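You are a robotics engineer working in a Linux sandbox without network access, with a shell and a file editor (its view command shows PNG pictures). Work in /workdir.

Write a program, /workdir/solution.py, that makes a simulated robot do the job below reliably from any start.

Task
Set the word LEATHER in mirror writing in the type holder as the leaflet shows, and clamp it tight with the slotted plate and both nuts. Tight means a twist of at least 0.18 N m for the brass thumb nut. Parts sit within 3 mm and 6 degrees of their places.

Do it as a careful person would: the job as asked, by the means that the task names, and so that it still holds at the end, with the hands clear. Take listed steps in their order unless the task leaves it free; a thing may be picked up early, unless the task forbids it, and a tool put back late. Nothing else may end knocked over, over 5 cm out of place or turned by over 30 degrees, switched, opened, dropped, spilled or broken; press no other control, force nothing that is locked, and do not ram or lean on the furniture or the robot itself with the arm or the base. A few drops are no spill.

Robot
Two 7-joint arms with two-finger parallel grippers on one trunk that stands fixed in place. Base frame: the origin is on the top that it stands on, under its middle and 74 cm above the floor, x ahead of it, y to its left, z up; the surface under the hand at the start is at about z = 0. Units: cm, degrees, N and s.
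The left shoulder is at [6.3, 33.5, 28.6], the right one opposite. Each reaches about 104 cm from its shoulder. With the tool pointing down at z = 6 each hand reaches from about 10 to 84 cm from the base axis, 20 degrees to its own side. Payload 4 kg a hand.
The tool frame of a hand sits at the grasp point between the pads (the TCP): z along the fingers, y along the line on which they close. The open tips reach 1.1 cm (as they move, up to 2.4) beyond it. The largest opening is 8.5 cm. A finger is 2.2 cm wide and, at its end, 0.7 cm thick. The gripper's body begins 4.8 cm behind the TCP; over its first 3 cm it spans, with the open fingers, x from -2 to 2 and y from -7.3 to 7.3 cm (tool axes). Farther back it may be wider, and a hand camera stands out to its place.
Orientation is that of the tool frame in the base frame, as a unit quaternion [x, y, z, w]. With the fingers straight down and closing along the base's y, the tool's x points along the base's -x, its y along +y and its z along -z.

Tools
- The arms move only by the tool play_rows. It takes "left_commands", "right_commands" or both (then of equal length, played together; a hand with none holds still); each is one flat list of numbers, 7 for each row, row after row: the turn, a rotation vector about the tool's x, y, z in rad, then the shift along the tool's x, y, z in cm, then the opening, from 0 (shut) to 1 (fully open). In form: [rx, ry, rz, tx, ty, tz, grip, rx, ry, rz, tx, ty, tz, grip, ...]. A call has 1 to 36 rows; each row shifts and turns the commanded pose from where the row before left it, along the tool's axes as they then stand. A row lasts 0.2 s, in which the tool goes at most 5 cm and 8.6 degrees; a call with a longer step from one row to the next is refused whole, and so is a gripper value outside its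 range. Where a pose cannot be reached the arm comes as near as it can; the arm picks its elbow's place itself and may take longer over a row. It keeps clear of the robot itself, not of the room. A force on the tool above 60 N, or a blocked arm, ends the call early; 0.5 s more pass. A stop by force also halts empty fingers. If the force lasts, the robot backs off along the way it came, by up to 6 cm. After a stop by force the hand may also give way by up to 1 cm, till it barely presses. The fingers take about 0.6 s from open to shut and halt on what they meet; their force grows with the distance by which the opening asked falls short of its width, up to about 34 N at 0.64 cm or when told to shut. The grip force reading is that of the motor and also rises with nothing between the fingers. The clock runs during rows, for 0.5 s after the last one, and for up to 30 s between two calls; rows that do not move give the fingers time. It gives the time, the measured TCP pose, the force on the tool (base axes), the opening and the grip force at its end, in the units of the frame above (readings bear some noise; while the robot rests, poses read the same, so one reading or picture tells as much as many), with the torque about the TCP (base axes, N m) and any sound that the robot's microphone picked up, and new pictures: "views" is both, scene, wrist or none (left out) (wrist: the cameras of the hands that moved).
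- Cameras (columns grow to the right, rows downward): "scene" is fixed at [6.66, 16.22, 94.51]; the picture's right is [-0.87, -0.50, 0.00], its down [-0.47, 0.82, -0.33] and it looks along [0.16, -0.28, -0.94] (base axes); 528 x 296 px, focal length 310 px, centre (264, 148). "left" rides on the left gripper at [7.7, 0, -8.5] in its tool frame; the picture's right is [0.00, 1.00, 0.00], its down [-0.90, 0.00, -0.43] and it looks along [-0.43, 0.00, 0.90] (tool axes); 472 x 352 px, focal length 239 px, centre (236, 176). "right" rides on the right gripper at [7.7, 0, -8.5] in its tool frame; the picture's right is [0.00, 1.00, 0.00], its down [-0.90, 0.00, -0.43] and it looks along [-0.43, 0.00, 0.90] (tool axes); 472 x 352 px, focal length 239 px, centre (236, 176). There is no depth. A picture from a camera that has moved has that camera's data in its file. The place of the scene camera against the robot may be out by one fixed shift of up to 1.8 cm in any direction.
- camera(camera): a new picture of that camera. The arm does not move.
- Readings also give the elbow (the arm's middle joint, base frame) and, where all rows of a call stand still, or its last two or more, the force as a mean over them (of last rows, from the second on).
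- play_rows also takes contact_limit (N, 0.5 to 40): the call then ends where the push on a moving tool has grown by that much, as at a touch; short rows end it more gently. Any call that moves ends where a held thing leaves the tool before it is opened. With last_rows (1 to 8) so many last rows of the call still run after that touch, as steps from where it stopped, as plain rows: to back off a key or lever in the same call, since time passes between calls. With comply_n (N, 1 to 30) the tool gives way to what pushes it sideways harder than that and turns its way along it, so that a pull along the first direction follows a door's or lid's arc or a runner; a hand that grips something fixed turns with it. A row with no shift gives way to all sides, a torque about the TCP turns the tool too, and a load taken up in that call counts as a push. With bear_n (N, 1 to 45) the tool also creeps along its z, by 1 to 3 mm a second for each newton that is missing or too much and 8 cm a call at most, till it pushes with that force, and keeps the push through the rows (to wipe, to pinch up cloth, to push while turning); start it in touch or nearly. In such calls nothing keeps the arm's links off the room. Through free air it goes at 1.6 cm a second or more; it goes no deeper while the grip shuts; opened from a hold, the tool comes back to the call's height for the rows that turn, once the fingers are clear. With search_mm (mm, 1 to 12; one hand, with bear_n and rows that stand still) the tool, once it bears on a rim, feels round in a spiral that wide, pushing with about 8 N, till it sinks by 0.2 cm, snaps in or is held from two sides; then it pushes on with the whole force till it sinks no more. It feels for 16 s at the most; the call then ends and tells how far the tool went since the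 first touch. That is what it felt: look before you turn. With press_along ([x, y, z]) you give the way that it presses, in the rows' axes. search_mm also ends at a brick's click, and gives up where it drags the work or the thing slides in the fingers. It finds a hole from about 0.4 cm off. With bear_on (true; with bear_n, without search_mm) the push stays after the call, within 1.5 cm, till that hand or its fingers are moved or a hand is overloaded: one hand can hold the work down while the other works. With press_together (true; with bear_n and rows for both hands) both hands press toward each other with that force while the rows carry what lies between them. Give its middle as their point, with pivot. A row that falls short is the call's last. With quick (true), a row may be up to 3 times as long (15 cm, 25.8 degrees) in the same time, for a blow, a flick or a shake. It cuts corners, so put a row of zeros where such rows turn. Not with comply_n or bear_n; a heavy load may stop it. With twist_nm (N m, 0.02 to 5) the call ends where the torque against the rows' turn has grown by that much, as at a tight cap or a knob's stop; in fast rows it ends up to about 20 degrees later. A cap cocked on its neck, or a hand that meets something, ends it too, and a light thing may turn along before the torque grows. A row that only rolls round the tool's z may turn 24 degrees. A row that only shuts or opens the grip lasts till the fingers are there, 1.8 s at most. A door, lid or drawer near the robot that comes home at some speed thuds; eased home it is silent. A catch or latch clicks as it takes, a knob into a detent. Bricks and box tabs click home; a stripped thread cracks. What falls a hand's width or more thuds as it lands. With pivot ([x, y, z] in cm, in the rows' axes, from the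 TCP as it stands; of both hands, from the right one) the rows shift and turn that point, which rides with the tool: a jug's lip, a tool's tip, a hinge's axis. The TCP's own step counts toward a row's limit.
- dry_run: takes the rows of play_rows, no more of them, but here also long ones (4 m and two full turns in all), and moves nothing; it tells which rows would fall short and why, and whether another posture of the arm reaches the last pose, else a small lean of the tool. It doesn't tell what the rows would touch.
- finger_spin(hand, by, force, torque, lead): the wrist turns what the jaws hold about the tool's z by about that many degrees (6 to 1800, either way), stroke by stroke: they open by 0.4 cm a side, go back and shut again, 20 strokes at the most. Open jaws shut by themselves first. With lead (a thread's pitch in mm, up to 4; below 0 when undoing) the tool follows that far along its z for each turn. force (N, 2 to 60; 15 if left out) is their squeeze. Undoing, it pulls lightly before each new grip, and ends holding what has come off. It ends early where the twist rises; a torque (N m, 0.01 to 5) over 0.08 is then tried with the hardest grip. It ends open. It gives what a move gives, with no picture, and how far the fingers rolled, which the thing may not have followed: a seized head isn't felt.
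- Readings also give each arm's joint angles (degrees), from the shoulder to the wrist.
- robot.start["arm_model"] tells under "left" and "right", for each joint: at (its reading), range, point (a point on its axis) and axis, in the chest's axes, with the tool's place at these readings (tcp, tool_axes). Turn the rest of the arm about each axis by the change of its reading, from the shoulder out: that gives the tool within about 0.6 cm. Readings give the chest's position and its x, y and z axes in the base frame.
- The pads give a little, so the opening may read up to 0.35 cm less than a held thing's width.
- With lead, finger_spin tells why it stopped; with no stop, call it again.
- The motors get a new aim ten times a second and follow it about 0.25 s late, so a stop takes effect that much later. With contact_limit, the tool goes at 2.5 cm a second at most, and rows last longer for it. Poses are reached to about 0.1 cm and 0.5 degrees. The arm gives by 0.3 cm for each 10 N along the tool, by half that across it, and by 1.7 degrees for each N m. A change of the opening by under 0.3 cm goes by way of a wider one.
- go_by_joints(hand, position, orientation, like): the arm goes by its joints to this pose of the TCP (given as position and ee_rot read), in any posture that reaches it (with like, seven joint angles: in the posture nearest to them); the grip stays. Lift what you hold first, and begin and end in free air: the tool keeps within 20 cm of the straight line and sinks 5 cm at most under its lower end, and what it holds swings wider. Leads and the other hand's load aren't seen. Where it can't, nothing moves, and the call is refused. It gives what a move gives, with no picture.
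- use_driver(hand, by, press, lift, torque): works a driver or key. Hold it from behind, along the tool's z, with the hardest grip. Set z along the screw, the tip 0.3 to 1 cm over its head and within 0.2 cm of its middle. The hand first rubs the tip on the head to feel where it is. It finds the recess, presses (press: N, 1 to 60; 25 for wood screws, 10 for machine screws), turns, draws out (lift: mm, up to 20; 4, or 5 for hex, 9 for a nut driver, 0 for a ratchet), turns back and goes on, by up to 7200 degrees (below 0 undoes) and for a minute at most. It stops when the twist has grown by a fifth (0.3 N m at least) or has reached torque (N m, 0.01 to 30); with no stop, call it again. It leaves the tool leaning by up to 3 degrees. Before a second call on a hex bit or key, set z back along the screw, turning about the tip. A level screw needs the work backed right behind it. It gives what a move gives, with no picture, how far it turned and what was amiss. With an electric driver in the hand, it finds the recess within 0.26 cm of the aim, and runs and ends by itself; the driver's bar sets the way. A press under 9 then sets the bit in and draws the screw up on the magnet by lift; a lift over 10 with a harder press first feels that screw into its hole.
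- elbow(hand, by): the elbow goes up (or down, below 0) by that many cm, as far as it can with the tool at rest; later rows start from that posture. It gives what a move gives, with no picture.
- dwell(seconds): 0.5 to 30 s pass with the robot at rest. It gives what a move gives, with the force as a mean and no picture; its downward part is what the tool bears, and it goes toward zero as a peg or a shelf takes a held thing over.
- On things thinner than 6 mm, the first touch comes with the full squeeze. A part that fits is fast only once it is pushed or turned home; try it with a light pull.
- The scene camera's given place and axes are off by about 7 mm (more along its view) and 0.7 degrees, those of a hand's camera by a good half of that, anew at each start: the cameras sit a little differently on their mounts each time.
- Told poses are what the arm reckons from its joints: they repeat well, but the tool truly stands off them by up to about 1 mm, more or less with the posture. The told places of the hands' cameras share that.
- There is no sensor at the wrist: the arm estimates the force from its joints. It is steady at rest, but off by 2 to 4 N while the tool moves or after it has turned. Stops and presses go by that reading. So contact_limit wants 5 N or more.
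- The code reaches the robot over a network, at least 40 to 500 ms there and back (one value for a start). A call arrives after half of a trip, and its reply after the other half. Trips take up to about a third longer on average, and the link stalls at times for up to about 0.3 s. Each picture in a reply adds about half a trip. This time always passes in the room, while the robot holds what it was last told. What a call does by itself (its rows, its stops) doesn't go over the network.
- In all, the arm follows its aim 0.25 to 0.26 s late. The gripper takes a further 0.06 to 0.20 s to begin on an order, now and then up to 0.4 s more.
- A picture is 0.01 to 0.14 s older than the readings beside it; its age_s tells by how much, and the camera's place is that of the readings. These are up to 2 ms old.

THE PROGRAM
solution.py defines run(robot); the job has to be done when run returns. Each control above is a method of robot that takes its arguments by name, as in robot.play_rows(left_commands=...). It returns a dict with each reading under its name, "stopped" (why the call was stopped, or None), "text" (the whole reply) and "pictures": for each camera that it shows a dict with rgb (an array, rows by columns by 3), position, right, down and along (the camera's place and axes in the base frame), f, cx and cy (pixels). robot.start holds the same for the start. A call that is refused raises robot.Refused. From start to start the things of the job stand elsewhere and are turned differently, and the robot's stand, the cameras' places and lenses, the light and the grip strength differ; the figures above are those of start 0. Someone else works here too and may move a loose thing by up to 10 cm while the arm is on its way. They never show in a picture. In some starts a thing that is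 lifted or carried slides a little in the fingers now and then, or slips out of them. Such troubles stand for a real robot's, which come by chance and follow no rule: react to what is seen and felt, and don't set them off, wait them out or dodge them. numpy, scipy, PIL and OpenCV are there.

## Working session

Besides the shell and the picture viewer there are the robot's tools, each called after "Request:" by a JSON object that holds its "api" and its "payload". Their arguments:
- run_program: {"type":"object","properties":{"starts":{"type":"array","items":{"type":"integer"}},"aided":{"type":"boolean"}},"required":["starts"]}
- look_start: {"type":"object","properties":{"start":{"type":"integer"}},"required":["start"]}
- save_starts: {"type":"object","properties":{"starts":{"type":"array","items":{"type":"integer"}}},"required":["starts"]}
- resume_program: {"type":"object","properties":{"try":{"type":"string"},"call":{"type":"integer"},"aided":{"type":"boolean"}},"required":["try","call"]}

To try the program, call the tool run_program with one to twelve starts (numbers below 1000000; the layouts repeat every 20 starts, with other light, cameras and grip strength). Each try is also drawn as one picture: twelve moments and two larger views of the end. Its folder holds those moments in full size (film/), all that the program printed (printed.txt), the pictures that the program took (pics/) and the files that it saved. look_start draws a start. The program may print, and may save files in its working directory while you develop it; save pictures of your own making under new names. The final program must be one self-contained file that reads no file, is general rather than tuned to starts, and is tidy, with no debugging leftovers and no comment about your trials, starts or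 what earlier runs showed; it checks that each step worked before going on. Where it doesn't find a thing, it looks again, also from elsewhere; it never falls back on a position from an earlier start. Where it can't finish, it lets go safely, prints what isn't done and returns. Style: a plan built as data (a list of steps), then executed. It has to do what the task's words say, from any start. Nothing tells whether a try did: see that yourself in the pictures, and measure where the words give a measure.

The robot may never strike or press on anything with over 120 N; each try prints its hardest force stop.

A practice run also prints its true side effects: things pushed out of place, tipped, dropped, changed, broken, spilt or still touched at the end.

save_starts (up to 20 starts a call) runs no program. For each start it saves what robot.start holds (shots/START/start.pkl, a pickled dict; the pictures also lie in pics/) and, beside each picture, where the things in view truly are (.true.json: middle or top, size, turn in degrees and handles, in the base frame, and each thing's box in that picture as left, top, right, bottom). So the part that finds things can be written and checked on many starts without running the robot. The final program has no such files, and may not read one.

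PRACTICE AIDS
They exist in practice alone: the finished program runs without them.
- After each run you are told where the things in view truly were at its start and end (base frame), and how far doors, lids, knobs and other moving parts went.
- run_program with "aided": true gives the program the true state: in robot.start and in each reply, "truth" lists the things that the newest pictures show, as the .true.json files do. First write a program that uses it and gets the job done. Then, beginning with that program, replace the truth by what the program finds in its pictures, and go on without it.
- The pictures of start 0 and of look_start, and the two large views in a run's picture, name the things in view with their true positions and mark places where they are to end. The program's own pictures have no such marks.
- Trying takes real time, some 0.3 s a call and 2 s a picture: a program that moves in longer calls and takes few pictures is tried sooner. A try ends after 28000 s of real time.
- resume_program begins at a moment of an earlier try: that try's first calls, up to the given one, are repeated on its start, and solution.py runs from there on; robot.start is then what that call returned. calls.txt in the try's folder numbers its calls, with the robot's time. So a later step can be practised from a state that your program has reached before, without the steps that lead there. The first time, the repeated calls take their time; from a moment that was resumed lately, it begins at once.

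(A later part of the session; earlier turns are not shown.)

```bash
cd /workdir; cat src/e_bench.py
```

```text
# ------------------------------------------------------------------------------ the bench

# Tool places for looking over the table: x, y, z, the way the camera faces, and its tilt.
OVERVIEWS = [
    [(35, 10, 38, 270, 0), (36, 0, 38, 180, 0), (30, -10, 38, 90, 0), (28, -10, 38, 10, 15),
     (34, 12, 38, 0, 15)],
    [(36, 26, 34, 0, 0), (38, -16, 34, 0, 0), (30, 22, 34, 90, 0), (24, 0, 34, 180, 0),
     (30, -16, 34, 250, 0)],
]
# Tool places for measuring the holder: X, Y, Z in its frame, and the way the camera faces.
HOLDER_VIEWS = [(-4, 2, 18, 0), (0, -7, 24, 70), (-2, 0, 11, 90), (4, -2, 18, 180), (2, 0, 11, 270)]
# Where a thing lies beside the tool when it is looked at closely.
NEAR_VIEWS = [(1.5, 5), (1.5, -5)]
PLATE_VIEWS = [(3, 6), (3, -6)]
CROSS_VIEWS = [(9, 0), (-4, 0)]
SIDE_VIEWS = [(2, -11), (7.5, 0), (2, 11), (-8, 0)]
SPARE_VIEWS = [(7, 6), (7, -6), (-5, 7), (-5, -7), (5, 14), (5, -14)]
FREE_HEIGHT = 5.2
LEVEL = (0.3, 0.3, 0.01, 0.01, 0.01)
AROUND = [(0, 0, 0)] + list(circle((0, 0, 0), 0.3, 6)[:, :3])


class Bench:
    """What is known of the things on the table, and how the arms get about among them."""

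    def __init__(self, robot):
        self.robot = robot
        self.arm, self.idle = Arm(robot, "left"), Arm(robot, "right")
        self.holder = self.board = None
        self.leaflet, self.rest, self.loose, self.placed = [], [], [], {}
        self.overviews, self.last_views, self.taken_from = [], [], None
        self.barred, self.used_places = [], []
        self.word_in_doubt = False

    # ---- room to move

    def bounds(self):
        return [] if self.holder is None else [one.at(self.holder) for one in BOUNDS]

    def tall_things(self):
        columns = [COLUMN.at(shift(*arm.foot[:2])) for arm in (self.arm, self.idle)]
        return MAST + columns + self.bounds() + self.leaflet

    def placed_boxes(self, but=None):
        return [one.at(self.holder) for part in self.placed.values() if part.kind != but
                for one in part.boxes()]

    def fixtures(self):
        holder = [one.at(self.holder) for one in HOLDER + STUDS + [RED_BAR]]
        return holder + self.rest + [self.board] * bool(self.board)

    def low_things(self, but=None):
        loose = [one for part in self.loose if part is not but for one in part.boxes()]
        return self.fixtures() + self.placed_boxes() + loose

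    def things_near(self, part):
        return [one for one in self.low_things(part) + MAST if one.distance(part.middle) < 14]

    def spare_room(self, arm, joints, drift=0):
        """The room that the arm's links have to spare, if the elbow may drift so far."""
        other = self.idle if arm is self.arm else self.arm
        links, wall = arm.links(joints), self.bounds()[:1]
        return min(clearance(links, MAST + self.leaflet), clearance(links[:20], MAST) - 7,
                   clearance(links, wall) - 2, clearance(links[9], wall) - 6 - drift,
                   norm(links[:, None] - other.parked_links, axis=2).min() - 13)

    def posture(self, arm, pose, drift=2):
        return next((joints for joints in arm.postures(pose)
                     if self.spare_room(arm, joints, drift) > 0), None)

    def effort(self, arm, pose, bulk):
        """How far the joints must turn to come down on this pose: inf if the arm cannot."""
        column = np.vstack([put(shift(z=z) @ pose, bulk) for z in (0, 3.5, 7)])
        barred = any(abs(pose - other)[:3, 3].max() < 1 and abs(pose - other)[:3, :3].max() < 0.15
                     for other in self.barred)
        if barred or clearance(column, self.tall_things()) < 0.4:
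            return np.inf
        low, high = self.posture(arm, pose), self.posture(arm, shift(z=7) @ pose)
        return np.inf if low is None or high is None else abs(low - arm.joints).max()

    def way_clear(self, start, end):
        arm, bulk = self.arm, self.arm.bulk()
        way = np.linspace(start, end, int(abs(end - start).max() / 3) + 3)
        points = np.vstack([put(arm.chain(joints)[0], bulk) for joints in way[1:]])
        low = points[points[:, 2] < FREE_HEIGHT]
        if len(low) and (low[:, 2].min() < TYPE_HEIGHT + 0.4 or not arm.load
                         or clearance(low, self.low_things()) < 1.5):
            return False
        least = min(self.spare_room(arm, arm.joints) - 1, 0)
        return (clearance(points, self.tall_things()) > 0.25
                and all(self.spare_room(arm, joints) > least for joints in way[:-1]))

    def hop(self, goal):
        """Swing the tool over this pose, as low as the way is clear. Gives whether it could."""
        arm = self.arm
        for height in [3.8, 5.5] * bool(arm.load) + [6.5, 9, 13, 20, 30, 40]:
            start, end = arm.raised(arm.aim, height), arm.raised(goal, height)
            first, last = arm.solve(start, arm.joints), self.posture(arm, end, 0)
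            if first is None or last is None or not self.way_clear(first, last):
                continue
            arm.move(arm.raised(arm.aim, min(height, 13)))
            with suppress(self.robot.Refused):
                if start[2, 3] > arm.aim[2, 3] + 1:
                    arm.swing(start, first)
                arm.swing(end, last)
                return True
        return False

    def travel(self, goal):
        """Bring the tool over this pose, by way of the table's middle if need be."""
        hub = flat(34, 4 * self.arm.side, 36, 130 * self.arm.side) @ DOWN
        leave, come = (shift(*(hub - pose)[:3, 3] / 2) @ pose for pose in (self.arm.aim, goal))
        detours = (self.hop(via) and self.hop(goal) for via in (come, leave, hub, come))
        self.barred.append(goal)
        if not self.hop(goal) and not any(detours):
            raise Trouble(f"the {self.arm.hand} arm has no clear way")
        self.barred.pop()

    def route(self, start, end):
        """The corners of a way between two points that keeps over bare table as far as it can."""
        stops = put(self.holder @ shift(y=5), grid(24, 16, 4).reshape(-1, 3))
        reach = norm((stops - self.arm.foot)[:, :2], axis=1)
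        room = np.min([one.distance(stops + (0, 0, 10)) for one in self.tall_things()], axis=0)
        stops = np.vstack([start, end, stops[(room > 8) & (reach > 30) & (reach < 72)]]) * (1, 1, 0)
        ways = np.linspace(stops[:, None], stops, 12)
        length, risk = norm(ways[-1] - ways[0], axis=2), 1
        for harm, boxes in ((5, self.fixtures()), (5, [part.boxes()[0] for part in self.loose]),
                            (10, self.placed_boxes())):
            over = [one.distance(ways + (0, 0, 1.5)) < 3 for one in boxes + MAST[:1]]
            risk += harm * np.any(over, axis=0).mean(0)
        _, onward = dijkstra(6 + length * (risk + length / 80), indices=1, return_predecessors=True)
        corners = [onward[0]]
        while corners[-1] != 1:
            corners.append(onward[corners[-1]])
        return stops[corners[:-1]]

    def carry(self, goal):
        """Bring the held part over this pose of the tool, going round other things."""
        arm = self.arm
        corners, last = self.route(arm.aim[:3, 3], goal[:3, 3]), self.posture(arm, goal)
        for index, corner in enumerate(corners if last is not None else []):
            tool = arm.chain(arm.joints + (last - arm.joints) / (len(corners) - index))[0]
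            self.hop(shift(*corner - put(tool, arm.load.middle)) @ tool)
        self.travel(goal)

    def use(self, arm):
        """Make this arm the working one, and park the other."""
        if arm is not self.arm:
            self.travel(self.arm.park)
            self.arm, self.idle = arm, self.arm
        if arm.holder is None:
            self.calibrate()
        self.holder = arm.holder

    # ---- looking

    def can_look_from(self, pose):
        return self.effort(self.arm, pose, hand_points(WIDE_OPEN)) < np.inf

    def look_from(self, pose):
        self.travel(pose)
        self.arm.move(pose)
        self.arm.grip(WIDE_OPEN)
        return self.arm.look()

    def look_over(self, places):
        side = self.arm.side
        poses = [flat(x, y * side, z, yaw * side) @ turn(y=-tilt) @ DOWN
                 for x, y, z, yaw, tilt in places]
        return [self.look_from(pose) for pose in poses if self.can_look_from(pose)]

    def look_at(self, point, offsets=NEAR_VIEWS, height=9.5):
        """At least two pictures of a point, with the hand turned as little as will do."""
        heights = point[2] + height, point[2] + height + 6
        for spare, z, arm in product(([], SPARE_VIEWS), heights, (self.arm, self.idle)):
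            for yaw in sorted(range(-180, 180, 20), key=abs):
                above = flat(*point[:2], z, heading(arm.aim @ DOWN) + yaw) @ DOWN
                poses = [above @ shift(-x, -y) for x, y in offsets + spare]
                poses = [pose for pose in poses if pose[0, 3] > 2
                         and self.effort(arm, pose, hand_points(WIDE_OPEN)) < 250][:len(offsets)]
                if len(poses) >= max(2, len(offsets) - 1):
                    self.use(arm)
                    return [self.masked(self.look_from(pose)) for pose in poses]
        return []

    def masked(self, view):
        """The view without the brass that is printed on the leaflet or already in the holder."""
        view.blank(view.brass, self.placed_boxes(PLATE) + self.leaflet, 0.25)
        return view

    def calibrate(self, views=()):
        """Measure the holder and the camera's mount together, from all round."""
        arm, views = self.arm, list(views)
        for x, y, z, yaw in HOLDER_VIEWS:
            poses = [self.holder @ flat(x * arm.side, y + out, z, 90 + yaw * arm.side) @ DOWN
                     for out in (0, 4, 8)]
            poses = [pose for pose in poses if self.can_look_from(pose)]
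            views += [self.look_from(pose) for pose in poses[:1]]
        holder, share = fit_outline(views, holder_outline, self.holder, (1, 1, 0.03, 0.03, 0.03, 3),
                                    (20, 14, 10, 6, 4, 3, 2, 1.5, 1.5), 0.4)
        if share < 0.6:
            arm.camera.mount = np.eye(4)
            raise Trouble("the pictures of the holder do not agree")
        ring = put(holder, circle((0, 0, 0), 1, 60)[:, :3] * (15, 6, 0))
        hues = [view.at(view.hue, ring)[view.at(view.clear, ring) > 0.99] for view in views]
        arm.camera.table_hue = np.median(np.vstack(hues), axis=0)
        self.holder = arm.holder = flat(*holder[:2, 3], 0, heading(holder))
        return views

    def sight_holder(self, views, hide=()):
        """The holder's pose as the arm reckons it in the posture of these pictures."""
        views = [view.without(self.placed_boxes() + list(hide)) for view in views]
        pose, share = fit_outline(views, holder_outline, self.holder,
                                  (0.05, 0.05, 0.02, 0.01, 0.01, 0.2), (4, 2.5, 2, 1.5))
        likely = share > 0.5 and apart(pose[:3, 3], self.holder[:3, 3]) < 0.35
        return pose if likely else self.holder

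    # ---- knowing where things are

    def on_holder(self, point):
        return HOLDER[0].at(self.holder).distance(np.r_[point[:2], 0.5]) < 0

    def on_board(self, point):
        return bool(self.board) and self.board.distance(np.r_[point[:2], 0.5]) < 0

    def bareness(self, spots, size):
        """The share of bare table round each spot, as far as the overviews show it."""
        patches = spots[:, None] * (1, 1, 0) + grid(size, size, size / 2).reshape(-1, 3)
        shown = [view.at(view.bare_table, patches) for view in self.overviews]
        return np.max(shown, axis=0).mean(1)

    def floor_at(self, point):
        """About the height at which a part would stand at this point."""
        if self.on_holder(point):
            return 3.0 if PLATE_SEAT in self.placed else 1.9
        return 0.7 * self.on_board(point)

    def read(self, view, point):
        """The standing type or flat nut that the view shows toward this point, or None."""
        def at(height):
            return view.eye + (point - view.eye) * (height - view.eye[2]) / (point[2] - view.eye[2])

        floor = self.floor_at(at(self.floor_at(point) + 1))
        x, y, _ = at(floor + 0.8)
        return (read_nut(view, np.r_[x, y, floor + NUT_HEIGHT], 1.2)
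                or read_type(view, np.r_[x, y, floor + TYPE_HEIGHT], 1.4))

    def enter(self, part):
        """List a part, unless what stands there has been seen from nearer by."""
        within = {PLATE: np.inf, SPOT: 2}
        twins = [other for other in self.loose if (other.kind == PLATE) == (part.kind == PLATE)
                 and apart(other.middle, part.middle) < within.get(other.kind, 1.2)]
        if all(other.kind == SPOT or other.seen_from > part.seen_from for other in twins):
            self.loose = [other for other in self.loose if other not in twins] + [part]
            if part.kind == PLATE and abs(part.pose[2, 3] - 1.4) < 0.6 and lean(part.pose) < 2:
                stand = flat(*part.middle[:2], 0, heading(part.pose))
                if not self.floor_at(part.middle):
                    self.rest = [one.at(stand) for one in PLATE_REST]

    def note(self, view):
        """List the brass in a picture that the parts known so far do not explain."""
        def known(limit):
            return [one for part in self.loose if part.kind not in (SPOT, PLATE)
                    and part.seen_from < limit * norm(view.eye - part.middle)
                    for one in part.boxes()]

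        for point in brass_spots(view, known(1.2)):
            if norm(point - view.eye) < min(30, 1.35 * view.eye[2]) and view.shows(point, 1.3):
                part = self.read(view, point)
                if part:
                    self.enter(part)
        for point in brass_spots(view, known(np.inf)):
            listed = any(apart(point, part.middle) < (2.5 if part.kind == SPOT else 1.5)
                         for part in self.loose if part.kind != PLATE)
            if not listed and point[0] > -5 and apart(point, self.holder[:3, 3]) < 44:
                self.loose.append(Part(SPOT, flat(*point[:2], self.floor_at(point))))

    def take_stock(self, views):
        self.overviews += views
        for view in sorted(views, key=lambda view: view.eye[2]):
            self.board = self.board or find_board(view, self.holder[:3, 3])
        for view in views:
            self.note(self.masked(view))
            if PLATE_SEAT not in self.placed and not any(part.kind == PLATE for part in self.loose):
                plate = find_plate(view, [one.at(self.holder) for one in HOLDER])
                if plate:
                    self.enter(plate)

    def settled(self, views, part):
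        """The part measured from all views, with its slope kept, or None."""
        if part.kind == PLATE:
            views = [view.without(self.placed_boxes()) for view in views]
            pose = refit(views, part, (0.1, 0.1, 0.05, 0.01, 0.01, 1), [(0, 0, 0.05)])
        else:
            sight = (part.middle - views[0].eye) / (part.middle[2] - views[0].eye[2])
            tries = np.outer((-0.6, 0, 0.6, 1.2), sight)
            pose = refit(views, part, (0.5, 0.5, 0.5, 0.01, 0.01, 8), tries)
        return None if pose is None else Part(part.kind, levelled(pose), 0.0)

    def examine_plate(self, thing):
        views = self.look_at(thing.middle, PLATE_VIEWS, 16)
        plate = views and PLATE_SEAT.near(thing, self.holder) and self.settled(views, thing)
        if not plate:
            views += self.look_at(thing.middle, CROSS_VIEWS, 16)
            steel = [one.at(self.holder) for one in HOLDER + STUDS] + self.tall_things()
            plate = views and find_sloping_plate(views, thing.middle, steel)
            self.neighbours(thing, views)
        return plate, views

    def neighbours(self, thing, views):
        """The boxes of the brass parts round a thing. Those that are gone count as unread again."""
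        boxes = self.placed_boxes(PLATE)
        for part in self.loose:
            near = part is not thing and apart(part.middle, thing.middle) <= 6
            if not near or part.kind in (SPOT, STRANGER, PLATE):
                continue
            fits = [part.pose if part.rough else refit([view], part, (*LEVEL, 5), AROUND)
                    for view in views if view.shows(part.middle)]
            poses = [pose for pose in fits if pose is not None]
            if poses and len(poses) >= len(fits) / 2:
                part.pose = poses[0]
                boxes += part.boxes()
            else:
                part.kind, part.seen_from = SPOT, np.inf
        return boxes

    def confirmed(self, part, view, views, others):
        """A reading from one view measured from all, unless it is one of the other parts."""
        if part and clearance(part.middle, others) > 0:
            also = [other for other in views if other is not view and other.shows(part.middle)]
            return self.settled([view] + also, part)
        return None

    def examine_brass(self, thing):
        point, views, sightings = thing.middle, [], []
        for offsets in (NEAR_VIEWS, SIDE_VIEWS):
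            fresh = self.look_at(point, offsets)
            views += fresh
            part = fresh and thing.seen_from <= 1 and not thing.rough and self.settled(fresh, thing)
            if part and apart(part.middle, point) < 0.4 and self.floor_at(point):
                return part, views
            others = self.neighbours(thing, views)
            for view in fresh:
                spots = brass_spots(view, others, point[2])
                spot = min(spots + [point + (3, 0, 0)], key=lambda spot: apart(spot, point))
                seen = apart(spot, point) < 2.8
                sightings += [(view, spot)] * bool(seen)
                part = self.confirmed(self.read(view, spot if seen else point), view, fresh, others)
                if part:
                    return part, views
            if not sightings:
                return None, views
        stranger = Part(STRANGER, flat(*sightings[0][1][:2], self.floor_at(point)))
        return len(sightings) > 2 and self.make_out(sightings, views, others) or stranger, views

    def make_out(self, sightings, views, others):
        """The part that is not where a standing one would be, from its brass in several views."""
        rays = [(spot - view.eye) / norm(spot - view.eye) for view, spot in sightings]
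        centre, miss = meeting([view.eye for view, _ in sightings], rays)
        if miss > 2 or not -0.5 < centre[2] < 7:
            return None
        part = fit_fallen([view.without(others) for view, _ in sightings], centre,
                          [seat.kind for seat in SEATS if seat not in self.placed], self.fixtures())
        if not part or part.fallen:
            return part
        for view in views:
            reading = (read_nut(view, put(part.pose, (0, 0, NUT_HEIGHT)), 0.8)
                       or read_type(view, put(part.pose, (0, 0, TYPE_HEIGHT)), 0.8))
            reading = self.confirmed(reading, view, views[:2], others)
            if reading:
                return reading
        return None if self.on_board(centre) and part.kind != NUT else part

    def examine(self, thing):
        """Look closely where a thing was, and list what is there now."""
        point = thing.middle
        part, views = (self.examine_plate if thing.kind == PLATE else self.examine_brass)(thing)
        self.loose = [other for other in self.loose if other is not thing
                      and (other.kind != SPOT or apart(other.middle, point) > 4)]
        self.last_views = views
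        for other in self.loose:
            other.seen_from = max(other.seen_from, 1.0)
        if part:
            self.enter(part)
        for view in views:
            self.note(view)
        return part

    def urgency(self, part, kind):
        """From 0 up, how soon a part should be seen to when one of this kind is wanted, or None."""
        if (part.kind == PLATE and kind != PLATE) or part.kind == STRANGER:
            return None
        if self.on_holder(part.middle):
            x, _, z = put(inv(self.holder), part.middle)
            return 30 + x - 2 * z
        reasons = (part.kind == kind and not part.rough, part.rough and kind != PLATE,
                   part.kind == SPOT and kind != PLATE, part.seen_from > 1 and kind in FONT)
        return next((100 * rank + apart(part.middle, self.arm.aim[:3, 3])
                     for rank, reason in enumerate(reasons, 1) if reason), None)

    def find(self, kind):
        """A freshly measured part: one astray on the holder, or one that may be of this kind."""
        for places in OVERVIEWS + [None]:
            for _ in range(15):
                ranks = [(self.urgency(part, kind), part) for part in self.loose]
                ranks = [rank for rank in ranks if rank[0] is not None]
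                if not ranks:
                    break
                part = self.examine(min(ranks, key=itemgetter(0))[1])
                if part and self.urgency(part, kind) is not None:
                    return part
            if places:
                self.loose = [part for part in self.loose if part.kind not in (SPOT, STRANGER)]
                self.take_stock(self.look_over(places))
                if kind == PLATE:
                    self.enter(Part(PLATE, self.holder))
        self.use(self.idle)
        self.loose = [Part(SPOT, part.pose) for part in self.loose if part.kind != PLATE]
        raise Trouble(f"no {kind} is to be seen")
```

```bash
cd /workdir; cat src/a_geometry.py src/b_shapes.py
```

```text
"""Set LEATHER in mirror writing in the type holder; clamp it with the plate and both nuts.

Units are cm and degrees. A pose is a 4 x 4 matrix. The holder's frame has X along the word
toward its first letter, Y away from the red bar and Z up; a type that is set has the same axes.
A doubt tells how far a pose may be out: three shifts, then three turns, in the pose's own axes.

The steps are listed in PLAN, near the end. Each is checked by sight or by feel before the next.
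"""
from collections import Counter
from contextlib import suppress
from copy import copy
from dataclasses import dataclass
from functools import cached_property, lru_cache
from itertools import combinations, product
from operator import itemgetter

import cv2
import numpy as np
from numpy.linalg import inv, norm
from scipy.sparse.csgraph import dijkstra
from scipy.spatial.transform import Rotation


# ------------------------------------------------------------------------------- geometry

def turn(x=0, y=0, z=0):
    """The pose that is turned by this rotation vector."""
    pose = np.eye(4)
    pose[:3, :3] = cv2.Rodrigues(np.radians([x, y, z]))[0]
    return pose


def shift(x=0, y=0, z=0):
    pose = np.eye(4)
    pose[:3, 3] = x, y, z
    return pose


def nudge(six):
    return shift(*six[:3]) @ turn(*six[3:6])


def flat(x, y, z=0, yaw=0):
    return shift(x, y, z) @ turn(z=yaw)


def angles(pose):
    return Rotation.from_matrix(pose[:3, :3]).as_rotvec(degrees=True)


def wrap(angle, period=360):
    return (angle + period / 2) % period - period / 2


def heading(pose):
    return np.degrees(np.arctan2(pose[1, 0], pose[0, 0]))


def lean(pose):
    return np.degrees(np.arccos(np.clip(pose[2, 2], -1, 1)))


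def levelled(pose):
    """The pose without a slope or a height that is too small to tell from pictures."""
    if abs(pose[2, 0]) > 0.02 or lean(pose) > 5:
        return pose
    return flat(*pose[:2, 3], pose[2, 3] * (pose[2, 3] > 0.25), heading(pose))


def put(pose, points):
    """Points given in the pose's frame, in the frame that the pose is given in."""
    return np.asarray(points, float) @ pose[:3, :3].T + pose[:3, 3]


def apart(a, b):
    """The level distance between two points."""
    return norm(np.asarray(a)[:2] - np.asarray(b)[:2])


SIGNS = np.array(list(product((-1, 1), repeat=3)), float)


@dataclass
class Box:
    pose: np.ndarray
    half: np.ndarray

    def at(self, pose):
        return Box(pose @ self.pose, self.half)

    def corners(self, margin=0.0):
        return put(self.pose, SIGNS * (self.half + margin))

    def distance(self, points):
        """Signed distance from the surface."""
        out = abs((points - self.pose[:3, 3]) @ self.pose[:3, :3]) - self.half
        return norm(np.maximum(out, 0), axis=-1) + np.minimum(out.max(-1), 0)

    def entry(self, eye, points, margin=0.0):
        """Where the rays from the eye enter the box: 1 at the points, inf where they miss."""
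        back = inv(self.pose)
        start = put(back, eye)
        rays = put(back, points) - start + 1e-9
        a, b = (-self.half - margin - start) / rays, (self.half + margin - start) / rays
        near, far = np.minimum(a, b).max(-1), np.maximum(a, b).min(-1)
        return np.where((near < far) & (far > 0), near, np.inf)


def box(x, y, z):
    """A box from its span along each axis; a single number spans both sides of zero."""
    spans = np.array([s if np.ndim(s) else (-s, s) for s in (x, y, z)], float)
    return Box(shift(*spans.mean(1)), abs(spans[:, 1] - spans[:, 0]) / 2)


def drum(radius, low, high):
    """An upright twelve-sided prism, as boxes."""
    return [box(radius, 0.27 * radius, (low, high)).at(turn(z=a)) for a in range(0, 180, 30)]


def surface(boxes, spacing):
    """Points all over the boxes."""
    points = []
    for one in boxes:
        counts = np.ceil(2 * one.half / spacing).astype(int) + 1
        lattice = np.array(list(product(*[np.linspace(-1, 1, n) for n in counts])))
        points.append(put(one.pose, lattice[abs(lattice).max(1) == 1] * one.half))
    return np.vstack(points)


def clearance(points, boxes):
    return min((one.distance(points).min() for one in boxes), default=np.inf)


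def line(a, b, spacing=0.3):
    """Points along a straight edge, each followed by the edge's direction."""
    a, b = np.array(a, float), np.array(b, float)
    length = norm(b - a)
    count = int(np.clip(length / spacing, 2, 30))
    share = (np.arange(count) + 1) / (count + 1)
    return np.c_[a + share[:, None] * (b - a), np.tile((b - a) / length, (count, 1))]


def circle(centre, radius, count):
    a = np.arange(count) * 2 * np.pi / count
    return np.c_[centre + radius * np.c_[np.cos(a), np.sin(a), 0 * a], -np.sin(a), np.cos(a), 0 * a]


def silhouette(boxes, eye, spacing=0.3):
    """Edge points on the outline that the boxes together show to the eye."""
    edges = []
    for one in boxes:
        local, corners = put(inv(one.pose), eye), one.corners()
        for i, j in combinations(range(8), 2):
            shared = SIGNS[i] == SIGNS[j]
            if shared.sum() == 2 and (local * SIGNS[i] > one.half)[shared].sum() == 1:
                edge = line(corners[i], corners[j], spacing)
                for other in boxes:
                    if other is not one:
                        edge = edge[np.isinf(other.entry(eye, edge[:, :3], 0.03))]
                edges.append(edge)
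    return np.vstack(edges)


# --------------------------------------------------------------------------------- shapes

WORD = "LEATHER"
NUT, PLATE = "nut", "plate"
SPOT, STRANGER = "brass not yet read", "brass that cannot be read"

# For each letter: the width of its type, and its mirrored strokes on a square from -1 to 1.
FONT = {
    "L": (1.2, [[(1, 1), (1, -1), (-1, -1)]]),
    "E": (1.3, [[(-1, 1), (1, 1), (1, -1), (-1, -1)], [(1, 0), (-0.6, 0)]]),
    "A": (1.7, [[(-1, -1), (0, 1), (1, -1)], [(-0.6, -0.4), (0.6, -0.4)]]),
    "T": (1.4, [[(-1, 1), (1, 1)], [(0, 1), (0, -1)]]),
    "H": (1.6, [[(-1, -1), (-1, 1)], [(1, -1), (1, 1)], [(-1, 0), (1, 0)]]),
    "R": (1.5, [[(1, -1), (1, 1), (-0.5, 1), (-1, 0.7), (-1, 0.35), (-0.5, 0.04), (1, 0.04)],
                [(0.1, 0.04), (-1, -1)]]),
    "M": (2.0, [[(-1, -1), (-1, 1), (0, -0.4), (1, 1), (1, -1)]]),
    "V": (1.8, [[(-1, 1), (0, -1), (1, 1)]]),
}
PERIOD = {**dict.fromkeys(FONT, 360), "H": 180, PLATE: 180, NUT: 15}
TYPE_HEIGHT, RELIEF = 2.8, 0.15
NUT_RADIUS, NUT_HEIGHT, NUT_BORE, NUT_BOSS = 1.245, 1.1, 0.315, 0.3
PLATE_HEIGHT, PLATE_BORE, SLOT = 0.5, 0.37, (5.2, 0.99)
PLATE_RAILS = [box(SLOT[0], (s, 2 * s), (0, PLATE_HEIGHT)) for s in (-1, 1)]

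HOLDER_HEIGHT, POCKET_FLOOR, POCKET_END = 2.23, 1.6, 5.14
STUD_X, STUD_HEIGHT = 8.6, 3.8
HOLDER = [box(10.5, 2.4, (0, HOLDER_HEIGHT)), box(12.7, 1.2, (0, 0.4))]
RED_BAR = box(5, (-3.6, -2.4), (0, 1.5))
STUDS = [box(0.3, 0.3, (0, STUD_HEIGHT)).at(shift(x)) for x in (STUD_X, -STUD_X)]
BOARD = box(11.2, 5, (0, 1))
PLATE_REST = [box(7.5, 2.6, (0, 0.5))] + [box((5.5 * s, 7.5 * s), 2.7, (0, 1.8)) for s in (-1, 1)]
MAST = drum(4.8, 0, 8) + [box((-12, 7), 2.7, (9.5, 13)), box(1.8, 1.8, (0, 100))]
COLUMN = box(5, 5, (0, 34))
LEAFLET_WIDTH, LEAFLET_HEIGHT = 42, 31.5
# Kept free, in the holder's frame: the walls on the right and behind, and the table's far left.
BOUNDS = [box((45, 90), 90, (0, 150)), box(90, (41, 90), (0, 150)), box((-90, -45), 90, (0, 30))]

WIDE_OPEN = 8.5
DOWN = turn(y=180)
CAMERA = shift(7.69, 0, -8.48) @ turn(z=90) @ turn(x=-25.5)


@lru_cache(None)
def solids(kind):
    """A part as boxes in its own frame, which lies in the middle of its underside."""
    if kind == PLATE:
        return [box(10, 2, (0, PLATE_HEIGHT))]
    if kind == NUT:
        return drum(NUT_RADIUS, NUT_BOSS, NUT_HEIGHT) + [box(0.6, 0.6, (0, NUT_BOSS))]
    if kind in (SPOT, STRANGER):
        return [box(1.4, 1.4, (0, TYPE_HEIGHT))]
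    half = FONT[kind][0] / 2
    return [box(half, 0.9, (0.6, 2.7)), box(half, 1.2, (0, 0.6))]


@dataclass(eq=False)
class Part:
    """A loose thing. A rough one is known by its outline alone, so its letter is a guess."""
    kind: str
    pose: np.ndarray
    seen_from: float = np.inf
    rough: bool = False

    @property
    def middle(self):
        return put(self.pose, solids(self.kind)[0].pose[:3, 3])

    @property
    def fallen(self):
        return self.kind != PLATE and lean(self.pose) > 12

    def boxes(self):
        return [one.at(self.pose) for one in solids(self.kind)]

    def corners(self):
        return np.vstack([one.corners() for one in self.boxes()])

    def clear_of(self, boxes, gap):
        return clearance(surface(self.boxes(), 0.5), boxes) > gap


def tips(opening):
    """How far the finger tips reach beyond the TCP."""
    return np.sqrt(5.68 ** 2 - (opening / 2 - 0.544) ** 2) - 3.2


def finger_boxes(opening):
    tip, inner = tips(opening), opening / 2
    layers = [(1.1, 0.75, 0, 3.8), (0.8, 1.35, 0.3, 3.8), (1.9, 1.45, 3.5, 7), (1.4, 3.3, 4.0, 7)]
    return [box(half, (side * inner, side * (inner + thick)), (tip - high, tip - low))
            for half, thick, low, high in layers for side in (-1, 1)]


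@lru_cache(None)
def hand_points(opening):
    """Points all over the fingers, the knuckles, the camera and the wrist."""
    fingers = finger_boxes(opening)
    body = [box(2, 6.4 + opening / 9, (-9, -4.5)), box((3, 9.5), 2.2, (-12, -8))]
    wrist = [circle((0, 0, -z), 3.6 + z / 30, 12)[:, :3] for z in np.arange(7.5, 32, 2.5)]
    hand = [surface(fingers[:4], 0.6), surface(fingers[4:], 1.5), surface(body, 2.5)]
    return np.vstack(hand + wrist)


def holder_outline(eye):
    body, bar = silhouette(HOLDER, eye), silhouette([RED_BAR], eye)
    return np.vstack([body[RED_BAR.entry(eye, body[:, :3], 0.1) > 1],
                      bar[HOLDER[0].entry(eye, bar[:, :3], -0.02) > 1]])


def plate_outline(eye):
    (x, y), z = SLOT, PLATE_HEIGHT
    edges = [silhouette(solids(PLATE), eye)]
    for s in (-1, 1):
        edges += [line((-x, s * y, z), (x, s * y, z)), line((s * x, -y, z), (s * x, y, z), 0.15),
                  circle((s * STUD_X, 0, z), PLATE_BORE, 16)]
    return np.vstack(edges)


def nut_outline(eye):
    near, far, mouth = NUT_HEIGHT, NUT_BOSS, NUT_HEIGHT
    if eye[2] <= 0:
        near, far, mouth = NUT_BOSS, NUT_HEIGHT, 0
    rim = circle((0, 0, near), NUT_RADIUS, 36)
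    rim[rim[:, :2] @ eye[:2] > 1.5 * NUT_RADIUS ** 2, 2] = far
    return np.vstack([rim, circle((0, 0, mouth), NUT_BORE, 20)])


def grid(half_x, half_y, step):
    nx, ny = int(half_x / step), int(half_y / step)
    x, y = np.meshgrid(np.arange(-nx, nx + 1) * step, np.arange(-ny, ny + 1) * step)
    return np.dstack([x, y, 0 * x])


def ink(kind, points, blur):
    """From 0 to 1: how bright the top of a type or nut is at these points."""
    if kind == NUT:
        return 0.5 + 0.5 * np.tanh((norm(points, axis=-1) - NUT_BORE) / blur)
    width, strokes = FONT[kind]
    inside = []
    for stroke in strokes:
        knots = np.array(stroke) * (width / 2 - 0.243, 0.624)
        for a, b in zip(knots, knots[1:]):
            way, off = (b - a) / norm(b - a), points[..., :2] - (a + b) / 2
            inside.append(np.minimum(norm(b - a) / 2 + 0.125 - abs(off @ way),
                                     0.133 - abs(off @ (way[1], -way[0]))))
    return 0.5 + 0.5 * np.tanh(np.max(inside, axis=0) / blur)
```

```bash
cd /workdir; cat src/c_vision.py
```

```text
# --------------------------------------------------------------------------------- vision

class Camera:
    """What is learnt about a hand camera: how it sits on its mount, and the table's hue in it."""

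    def __init__(self, picture, tool):
        self.seat = CAMERA @ shift(z=put(inv(tool @ CAMERA), picture["position"])[2])
        self.mount = np.eye(4)
        self.table_hue = None


def sample(image, pixels):
    shape = pixels.shape[:-1]
    table = pixels.reshape(shape[0], -1, 2).astype(np.float32)
    return cv2.remap(image, table, None, cv2.INTER_LINEAR).reshape(shape + image.shape[2:])


def fill(image, pixels, value):
    hull = cv2.convexHull(np.round(np.clip(pixels, -20000, 20000) * 16).astype(np.int32))
    cv2.fillConvexPoly(image, hull, value, shift=4)


class View:
    """A hand camera's picture. Hue is the pair log(R/G), log(G/B), which shade does not alter."""

    def __init__(self, picture, camera, opening):
        axes = np.c_[picture["right"], picture["down"], picture["along"]]
        self.told = shift(*picture["position"]) @ turn(*angles(axes))
        self.tool = self.told @ inv(camera.seat)
        self.camera, self.focal = camera, picture["f"]
        self.centre = np.array([picture["cx"], picture["cy"]]) - 0.5
        self.rgb = picture["rgb"].astype(np.float32)
        self.light = self.rgb[..., :2].mean(2)
        self.clear = np.pad(np.ones_like(self.light[3:-3, 3:-3]), 3)
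        self.blank(self.clear, [one.at(self.tool) for one in finger_boxes(opening)], 0.12)
        logs = np.log(cv2.GaussianBlur(self.rgb, (0, 0), 0.7) + 8)
        self.hue = logs[..., :2] - logs[..., 1:]
        self.usual_hue = np.median(self.hue[self.light > np.median(self.light)], axis=0)

    @property
    def pose(self):
        return self.told @ self.camera.mount

    @property
    def eye(self):
        return self.pose[:3, 3]

    def tint(self):
        """The hue against the table's."""
        table = self.usual_hue if self.camera.table_hue is None else self.camera.table_hue
        return (self.hue - table) * self.clear[..., None]

    @cached_property
    def brass(self):
        """From 0 to 1: brass is yellower than wood and stronger in colour than the table."""
        red, yellow = np.moveaxis(self.tint(), 2, 0)
        sure = np.minimum((yellow - 1.4 * red - 0.02) / 0.1, (yellow - 0.08) / 0.2)
        return np.clip(np.minimum(sure, (self.light - 12) / 10), 0, 1)

    @cached_property
    def bare_table(self):
        tint = cv2.blur(self.tint(), (3, 3))
        return (abs(tint).max(2) < 0.05) * self.clear

    def pixels(self, local):
        return local[..., :2] / np.maximum(local[..., 2:], 0.1) * self.focal + self.centre

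    def project(self, points):
        return self.pixels(put(inv(self.pose), points))

    def rays(self, pixels):
        rays = np.c_[(pixels - self.centre) / self.focal, np.ones(len(pixels))]
        return rays @ self.pose[:3, :3].T / norm(rays, axis=1, keepdims=True)

    def at(self, image, points):
        return sample(image, self.project(points))

    def blank(self, image, boxes, margin):
        """Wipe the boxes out of one of this view's images."""
        for one in boxes:
            local = put(inv(self.pose), surface([Box(one.pose, one.half + margin)], 5))
            if (local[:, 2] > 1).any():
                fill(image, self.pixels(local[local[:, 2] > 1]), 0)

    def without(self, boxes):
        """This view with nothing to be looked for where the boxes show."""
        view = copy(self)
        view.clear = self.clear.copy()
        view.blank(view.clear, boxes, 0.15)
        return view

    def shows(self, point, size=1.0):
        return self.at(self.clear, point + SIGNS * size).min() > 0.99


def hunt(view, image, patterns, step, centre, radius, yaws):
    """Correlate level patterns with the picture round a point.

    Gives (score, pose, name) for each pattern at each yaw, the best first.
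    """
    margin = max(max(pattern.shape) for pattern in patterns.values()) * step / 2
    points = grid(radius + margin, radius + margin, step)
    size, poses = len(points), [flat(*centre, yaw) for yaw in yaws]
    stack = np.vstack([sample(image, view.pixels(put(inv(view.pose) @ p, points))) for p in poses])
    stack += np.random.default_rng(0).normal(0, 0.05 * stack.std() + 1e-3, stack.shape)
    found = []
    for name, pattern in patterns.items():
        scores = cv2.matchTemplate(stack, pattern.astype(np.float32), cv2.TM_CCOEFF_NORMED)
        y, x = ((np.arange(size - n + 1) + (n - size) / 2) * step for n in pattern.shape[:2])
        for index, pose in enumerate(poses):
            score = np.where(np.hypot(x, y[:, None]) > radius, -1, scores[index * size:][:len(y)])
            row, column = np.unravel_index(score.argmax(), score.shape)
            found.append((score[row, column], pose @ shift(x[column], y[row]), name))
    return sorted(found, key=itemgetter(0), reverse=True)


def find_edges(image, pixels, normals, reach, least):
    """How far along each normal the nearest clear edge lies, and whether there is one."""
    steps = np.arange(-reach - 1, reach + 1.01, 0.25)
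    along = np.array([[-1], [0], [1]]) * (normals[:, ::-1] * (1, -1))[:, None, None]
    profile = sample(image, pixels[:, None, None] + along
                     + steps[:, None, None] * normals[:, None, None]).mean(2)
    slope, steps = norm(profile[:, 4:] - profile[:, :-4], axis=2), steps[2:-2]
    peaks = np.pad(slope[:, 1:-1] >= np.maximum(slope[:, 2:], slope[:, :-2]), ((0, 0), (1, 1)))
    worth = np.minimum(slope, 4 * least + 0.2 * slope) * np.exp(-0.5 * (steps / reach) ** 2)
    best = (worth * peaks).argmax(1)
    top = slope[np.arange(len(best)), best]
    weight = np.maximum(slope - 0.4 * top[:, None], 0) * (abs(steps - steps[best, None]) < 1.01)
    return weight @ steps / (weight.sum(1) + 1e-9), (best > 0) & (top > least)


def fit_outline(views, outline, pose, doubt, reaches=(6, 4, 3, 2, 1.5), mount_doubt=1e-6):
    """Pull an outline on to the pictures' edges: by hue from afar, by brightness at the last.

    Gives the pose and the share of the outline that lies on edges. With a mount_doubt, the
    camera's place on its mount is corrected along with the pose.
    """
    doubt, state = np.r_[doubt, [mount_doubt] * 6], np.zeros(12)

    def seen(view, state):
        return inv(view.pose @ nudge(state[6:])) @ pose @ nudge(state)

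    for reach in reaches:
        slopes, misses, total = [], [], 0
        for view in views:
            now = seen(view, state)
            edges = outline(inv(now)[:3, 3])
            edges = edges[sample(view.clear, view.pixels(put(now, edges[:, :3]))) > 0.99]
            if not len(edges):
                continue
            points = edges[:, :3]
            pixels = view.pixels(put(now, points))
            along = view.pixels(put(now, points + 0.01 * edges[:, 3:])) - pixels + 1e-9
            normals = along[:, ::-1] * (-1, 1) / norm(along, axis=1, keepdims=True)
            image, least = (view.hue, 0.025) if reach > 2.5 else (view.rgb, 8)
            miss, good = find_edges(image, pixels, normals, reach, least)
            moved = [view.pixels(put(seen(view, state + step), points))
                     for step in np.eye(12) / 1e3]
            slopes += list(1e3 * ((moved - pixels) * normals).sum(2).T[good])
            misses += list(miss[good])
            total += len(edges)
        if len(misses) < 20:
            return pose, 0.0
        slopes, misses, change = np.array(slopes), np.array(misses), np.zeros(12)
        for scale in (1, 0.7, 0.5, 0.35, 0.25, 0.25):
            weighted = slopes.T / (1 + ((slopes @ change - misses) / (scale * reach)) ** 2) ** 2
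            change = np.linalg.solve(weighted @ slopes + np.diag(doubt ** -2.0),
                                     weighted @ misses - state / doubt ** 2)
        state += change
    views[0].camera.mount = views[0].camera.mount @ nudge(state[6:])
    return pose @ nudge(state), (abs(slopes @ change - misses) < 0.8).sum() / total


def glyph_misfit(view, letter, top):
    """A function of the face's pose: what its glyph, unevenly lit, leaves unexplained there."""
    half, eye = np.array([FONT[letter][0] / 2, 0.9, 1]), put(inv(top), view.eye)
    slant, blur = -RELIEF * eye * (1, 1, 0) / max(eye[2], 1), 0.8 * norm(eye) / view.focal
    points = grid(*half[:2] + 0.1, 0.06).reshape(-1, 3)
    points = points[(abs(points + slant) < half - 0.04).all(1) | (ink(letter, points, 0.1) > 0.8)]
    bright = ink(letter, points, blur)
    bright = (bright + np.maximum(bright, ink(letter, points + 0.75 * slant, blur))) / 2
    basis = np.c_[np.ones(len(points)), bright, bright[:, None] * points[:, :2]]
    solver = np.linalg.solve(basis.T @ basis + np.diag([0, 0, 0.02, 0.02]) * len(points), basis.T)

    def misfit(pose):
        light = np.sqrt(view.at(view.light, put(pose, points)))
        light = (light - light.mean()) / (norm(light - light.mean()) + 1e-6)
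        gains = solver @ light
        return light - basis @ gains if gains[1] > 0.01 else np.full(len(light), len(light) ** -0.5)

    return misfit


def fit_glyph(views, letter, pose, doubt):
    """Lay a type's glyph on to the pictures. Gives the pose and the poorest correlation."""
    top, doubt, state = pose @ shift(z=TYPE_HEIGHT), np.array(doubt, float), np.zeros(6)
    misfits = [glyph_misfit(view, letter, top) for view in views]

    def misses(state):
        return 40 * np.hstack([misfit(top @ nudge(state)) for misfit in misfits])

    for _ in range(10):
        slopes = np.array([(misses(state + step) - misses(state - step)) / (2 * step.max())
                           for step in np.diag([0.02, 0.02, 0.02, 1.5, 1.5, 1.5])])
        state -= np.linalg.solve(slopes @ slopes.T + np.diag(doubt ** -2),
                                 slopes @ misses(state) + state / doubt ** 2)
    top = top @ nudge(state)
    worst = max(norm(misfit(top)) for misfit in misfits)
    return top @ shift(z=-TYPE_HEIGHT), np.sqrt(max(1 - worst ** 2, 0))


def hunt_tops(view, kinds, top, radius, yaws):
    halves = {kind: 0.85 if kind == NUT else FONT[kind][0] / 2 - 0.03 for kind in kinds}
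    patterns = {kind: ink(kind, grid(half, 0.85, 0.1), 0.1) for kind, half in halves.items()}
    return hunt(view, np.sqrt(view.light), patterns, 0.1, top, radius, yaws)


def brass_match(view, centre, fixtures=()):
    """A function of a part: the share of the brass round this point that its shape explains.

    What glares, or is hidden by one of the fixtures, counts neither way.
    """
    reach = int(3.2 * view.focal / put(inv(view.pose), centre)[2])
    middle = view.project(centre)
    patch = middle + grid(reach, reach, 0.5)[..., :2]
    clear = sample(view.clear, patch) * (sample(view.rgb, patch)[..., 0] < 250)
    rays = view.rays(patch.reshape(-1, 2))
    level = view.eye + rays * (centre[2] + 0.3 - view.eye[2]) / np.minimum(rays[:, 2:], -0.01)
    for one in fixtures:
        clear *= (one.entry(view.eye, level) > 1).reshape(clear.shape)
    brass = sample(view.brass, patch) * clear
    total = (brass ** 2).sum() + 0.05 * brass.size

    def match(part):
        shape = np.zeros_like(brass)
        corners = [2 * (view.project(one.corners()) - middle + reach) for one in part.boxes()]
        for pixels in corners:
            fill(shape, pixels, 1)
        if part.kind in FONT and (view.eye - part.pose[:3, 3]) @ part.pose[:3, 2] > TYPE_HEIGHT:
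            fill(shape, corners[0][1::2], 0.3)
        return 1 - cv2.norm(brass, shape * clear) ** 2 / total

    return match


def read_type(view, top, radius):
    """The standing type whose glyph lies near this point, or None if no reading stands out."""
    def differ(a, b):
        return a.kind != b.kind or abs(wrap(heading(a.pose) - heading(b.pose), PERIOD[a.kind])) > 35

    tried, readings, outline = [], [], brass_match(view, top)
    for score, pose, letter in hunt_tops(view, FONT, top, radius, range(0, 360, 10)):
        guess = Part(letter, pose @ shift(z=-TYPE_HEIGHT))
        if score > 0.55 and len(tried) < 8 and all(differ(guess, other) for other in tried):
            tried.append(guess)
            pose, match = fit_glyph([view], letter, guess.pose, (0.3, 0.3, 0.1, 0.01, 0.01, 10))
            part = Part(letter, pose, norm(view.eye - top))
            readings.append((match + 0.5 * outline(part), match, part))
    if not readings:
        return None
    worth, match, part = max(readings, key=itemgetter(0))
    rival = max((reading[0] for reading in readings if differ(reading[2], part)), default=0)
    return part if match > 0.9 and worth > rival + 0.04 else None


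def read_nut(view, top, radius):
    """The flat nut whose bore lies near this point, or None."""
    score, pose, _ = hunt_tops(view, [NUT], top, radius, [0])[0]
    if score < 0.75:
        return None
    doubt = (0.3, 0.3, 0.2, 0.01, 0.01, 0.01)
    upright, overturned = (fit_outline([view], nut_outline, pose @ way, doubt, (2.5, 2, 1.5))
                           for way in (shift(z=-NUT_HEIGHT), DOWN))
    pose, share = overturned if overturned[1] > max(upright[1] + 0.1, 0.75) else upright
    return Part(NUT, pose, norm(view.eye - top)) if share > 0.5 else None


def refit(views, part, doubt, tries, lenience=0.0):
    """The part's pose as the pictures show it, starting from each of some shifts, or None."""
    fits = []
    for offset in tries:
        pose = shift(*offset) @ part.pose
        if part.kind == PLATE:
            fits.append(fit_outline(views, plate_outline, pose, doubt, (2.5, 2.5, 2, 1.5)))
        elif part.kind == NUT:
            fits.append(fit_outline(views, nut_outline, pose, (*doubt[:5], 0.01), (4, 2.5, 2, 1.5)))
        else:
            fits.append(fit_glyph(views, part.kind, pose, doubt))
    least, pull = {PLATE: (0.55, 0.15), NUT: (0.45, 0.1)}.get(part.kind, (0.82, 0.02))
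    pose, match = max(fits, key=lambda fit: fit[1] - pull * norm((fit[0] - part.pose)[:3, 3]))
    return pose if match > least - lenience else None


def brass_spots(view, known=(), height=1.2):
    """Where the picture shows brass besides the known boxes: points at about a part's height."""
    brass = (view.brass > 0.5).astype(np.uint8)
    joined = cv2.morphologyEx(brass, cv2.MORPH_CLOSE, np.ones((5, 5)))
    view.blank(joined, known, 0.35)
    _, _, stats, middles = cv2.connectedComponentsWithStats(joined)
    spots = []
    for area, ray in zip(stats[1:, cv2.CC_STAT_AREA], view.rays(middles[1:])):
        if ray[2] < -0.55:
            distance = (height - view.eye[2]) / ray[2]
            if area * (distance * (ray @ view.pose[:3, 2]) / view.focal) ** 2 > 0.8:
                spots.append(view.eye + distance * ray)
    return spots


def climb(worth, part, sizes):
    """Shift and turn a part about its middle, in steps of these sizes, while its worth grows."""
    best = worth(part)
    for size in sizes:
        for step in np.vstack([np.eye(6), -np.eye(6)]) * size * (1, 1, 1, 30, 30, 30):
            change = shift(*part.middle) @ nudge(step) @ shift(*-part.middle)
            moved = Part(part.kind, change @ part.pose)
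            value = worth(moved)
            if value > best:
                best, part = value, moved
    return best, part


def fit_fallen(views, centre, kinds, fixtures):
    """The type or nut, in any attitude, that explains the brass round this point, or None."""
    matches = [brass_match(view, centre, fixtures) for view in views]

    def worth(part):
        sunk = max(-0.1 - part.corners()[:, 2].min(), 0)
        return np.mean([match(part) for match in matches]) - 0.1 * sunk

    def centred(kind, pose, point):
        return Part(kind, shift(*point - Part(kind, pose).middle) @ pose)

    letters = sorted(set(kinds) & set(FONT))
    attitudes = [("T", pose) for pose in (turn(), turn(y=90), turn(x=98), turn(y=180)) if letters]
    attitudes += [(NUT, turn()), (NUT, turn(y=90))]
    fits = []
    for kind, attitude in attitudes:
        guesses = [centred(kind, turn(z=yaw) @ attitude, centre) for yaw in range(0, 360, 15)]
        best = np.argmax([worth(guess) for guess in guesses])
        fits += [climb(worth, guesses[index], (0.3, 0.2, 0.1)) for index in (best, best - 12)]
    fits = [climb(worth, centred(kind, part.pose, part.middle), (0.1, 0.1, 0.05, 0.05))
            for _, part in sorted(fits, key=itemgetter(0))[-3:]
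            for kind in ([NUT] if part.kind == NUT else letters)]
    value, part = max(fits, key=itemgetter(0))
    return Part(part.kind, part.pose, 0.0, True) if value > 0.6 else None


def paint(points, *layers):
    """A picture of boxes from above: each layer is a box and its tint."""
    image = np.zeros(points.shape[:2] + (2,))
    for one, tint in layers:
        image[one.distance(points + (0, 0, one.pose[2, 3])) < 0] = tint
    return cv2.GaussianBlur(image, (0, 0), 0.7)


STEEL_TINT, RED_TINT, WOOD_TINT = (-0.08, -0.2), (0.3, -0.1), (0.3, 0.3)


def hunt_shape(view, layers, height, yaws, centre=None, radius=45, hide=()):
    """Where a large flat shape best fits the picture's tints: (score, pose of its top)."""
    tint = np.clip(cv2.GaussianBlur(view.tint(), (0, 0), 1), -0.3, 0.3)
    view.blank(tint, hide, 0)
    centre = view.tool[:2, 3] if centre is None else centre[:2]
    pattern = paint(grid(*np.max([one.half[:2] for one, _ in layers], axis=0) + 2, 0.4), *layers)
    return hunt(view, tint, {None: pattern}, 0.4, (*centre, height), radius, yaws)[0][:2]


def find_holder(view):
    layers = [(one, STEEL_TINT) for one in HOLDER] + [(RED_BAR, RED_TINT)]
    score, pose = hunt_shape(view, layers, 1.5, range(0, 360, 6))
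    pose, share = fit_outline([view], holder_outline, pose @ shift(z=-1.5),
                              (1, 1, 0.5, 0.3, 0.3, 4))
    return flat(*pose[:2, 3], 0, heading(pose)) if score > 0.6 and share > 0.6 else None


def find_board(view, centre):
    score, pose = hunt_shape(view, [(BOARD, WOOD_TINT)], 1, range(0, 180, 4), centre, 25)
    pose, share = fit_outline([view], lambda eye: silhouette([BOARD], eye), pose @ shift(z=-1),
                              (1, 1, 0.05, 0.1, 0.1, 4))
    return BOARD.at(pose) if score > 0.6 and share > 0.6 else None


def find_plate(view, hide, centre=None, radius=45):
    layers = [(solids(PLATE)[0], STEEL_TINT), (box(*SLOT, 1), (0.1, 0.1))]
    hide = list(hide)
    for _ in range(2):
        score, pose = hunt_shape(view, layers, 1.5, range(0, 180, 4), centre, radius, hide)
        if score < 0.4:
            break
        fitted, share = fit_outline([view], plate_outline, pose @ shift(z=-PLATE_HEIGHT),
                                    (1, 1, 0.7, 0.5, 0.5, 4), (10, 6, 4, 3, 2, 1.5))
        if share > 0.7 and -0.7 < fitted[2, 3] < 4:
            return Part(PLATE, fitted, norm(view.eye - fitted[:3, 3]))
        hide.append(solids(PLATE)[0].at(pose))
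    return None


def find_sloping_plate(views, centre, known):
    """The plate near this point that covers the steel which the known boxes do not, or None.

    Poses, as x, y, z, yaw, slope and roll, are drawn at random and bred from the best ones.
    """
    face = grid(9.8, 1.6, 0.53).reshape(-1, 3) + (0, 0, PLATE_HEIGHT / 2)
    face = face[(abs(face[:, :2]) > np.add(SLOT, 0.2)).any(1)]
    rim = plate_outline(np.array([0, 0, 30.0]))[::2, :3]
    images = []
    for view in views:
        steel = np.clip((-0.075 - view.tint()[..., 1]) / 0.04, -1, view.without(known).clear)
        edge = np.hypot(*np.gradient(cv2.GaussianBlur(np.log(view.light + 8), (0, 0), 1.5)))
        images.append((cv2.blur(steel * view.clear, (5, 5)), np.minimum(edge * 12, 1) * view.clear))

    def poses(states):
        poses = np.tile(np.eye(4), (len(states), 1, 1))
        poses[:, :3, :3] = Rotation.from_euler("ZYX", states[:, 3:], degrees=True).as_matrix()
        poses[:, :3, 3] = states[:, :3]
        return poses

    def worth(states):
        total = 0
        for view, (steel, edge) in zip(views, images):
            local = inv(view.pose) @ poses(states)
            axes, places = local[:, :3, :3].transpose(0, 2, 1), local[:, :3, 3]
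            steel, edge = (sample(image, view.pixels(points @ axes + places[:, None])).mean(1)
                           for image, points in ((steel, face), (edge, rim)))
            size = abs((axes[:, 2] * places).sum(1)) / (view.eye[2] - states[:, 2].clip(0, 6))
            total += size * steel + edge / 2
        return total - abs(states[:, 2] - states[:, 2].clip(0, 5.5))

    chance, spread, fits = np.random.default_rng(0), np.array([11, 11, 2, 90, 15, 50]), []
    for _ in range(6):
        states = (*centre[:2], 2.5, 0, 0, 0) + chance.uniform(-1, 1, (4000, 6)) * spread
        for scale in np.geomspace(1, 0.06, 16):
            best = states[np.argsort(-worth(states))[:30]]
            steps = chance.normal(0, scale, (20, 30, 6)) * (1, 1, 0.7, 7, 5, 14)
            states = np.vstack([best, *(best + steps)])
        fits.append(fit_outline(views, plate_outline, poses(best)[0], (0.5, 0.5, 0.5, 10, 4, 4),
                                (2.5, 2.5, 2.5, 2, 1.5)))
    pose, share = max(fits, key=itemgetter(1))
    return Part(PLATE, levelled(pose), 0.0) if share > 0.55 else None


def meeting(eyes, rays):
    """The point nearest to all rays, and its largest distance from one."""
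    across = np.array([np.eye(3) - np.outer(ray, ray) for ray in rays])
    point = np.linalg.lstsq(across.sum(0), np.einsum("nij,nj->i", across, eyes), rcond=None)[0]
    return point, max(norm(a @ (point - eye)) for a, eye in zip(across, eyes))


def find_leaflet(views):
    """The leaning leaflet as a list of one box, if its print shows in several pictures.

    The box takes in every place where a sheet that bears this print could stand.
    """
    sift, marks, points = cv2.SIFT_create(contrastThreshold=0.02), [], []
    for view in views:
        keys, looks = sift.detectAndCompute(np.uint8(view.light), np.uint8(view.clear))
        if len(keys) > 1:
            marks.append((view.eye, view.rays(np.array([key.pt for key in keys])), looks))
    for (eye_a, rays_a, looks_a), (eye_b, rays_b, looks_b) in combinations(marks, 2):
        for best, second in cv2.BFMatcher().knnMatch(looks_a, looks_b, k=2):
            a, b = rays_a[best.queryIdx], rays_b[best.trainIdx]
            if best.distance < 0.8 * second.distance and a @ b < 0.99:
                point, miss = meeting([eye_a, eye_b], [a, b])
                if miss < 0.15 and 3.5 < point[2] < 30:
                    points.append(point)
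    if len(points) < 20:
        return []
    points, chance, on_sheet = np.array(points), np.random.default_rng(0), []
    for _ in range(500):
        a, b, c = chance.choice(points, 3, replace=False)
        normal = np.cross(b - a, c - a)
        near = points[abs((points - a) @ normal) < 0.3 * norm(normal)]
        if abs(normal[2]) < 0.8 * norm(normal) and len(near) > len(on_sheet):
            on_sheet = near
    if len(on_sheet) < 20:
        return []
    middle = on_sheet.mean(0)
    normal = np.linalg.svd(on_sheet - middle, full_matrices=False)[2][2]
    normal *= np.sign(normal @ (views[0].eye - middle))
    level = np.cross((0, 0, 1), normal) / norm(normal[:2])
    up = np.cross(normal, level)
    pose = shift(*middle - up * middle[2] / up[2])
    pose[:3, :3] = np.c_[level, up, normal]
    printed = (on_sheet - middle) @ level
    printed = printed[abs(printed - np.median(printed)) < 0.75 * LEAFLET_WIDTH]
    ends = np.r_[printed, printed.max() - LEAFLET_WIDTH, printed.min() + LEAFLET_WIDTH]
    return [box((ends.min() - 1, ends.max() + 1), (0, LEAFLET_HEIGHT), (-3, 0.4)).at(pose)]
```

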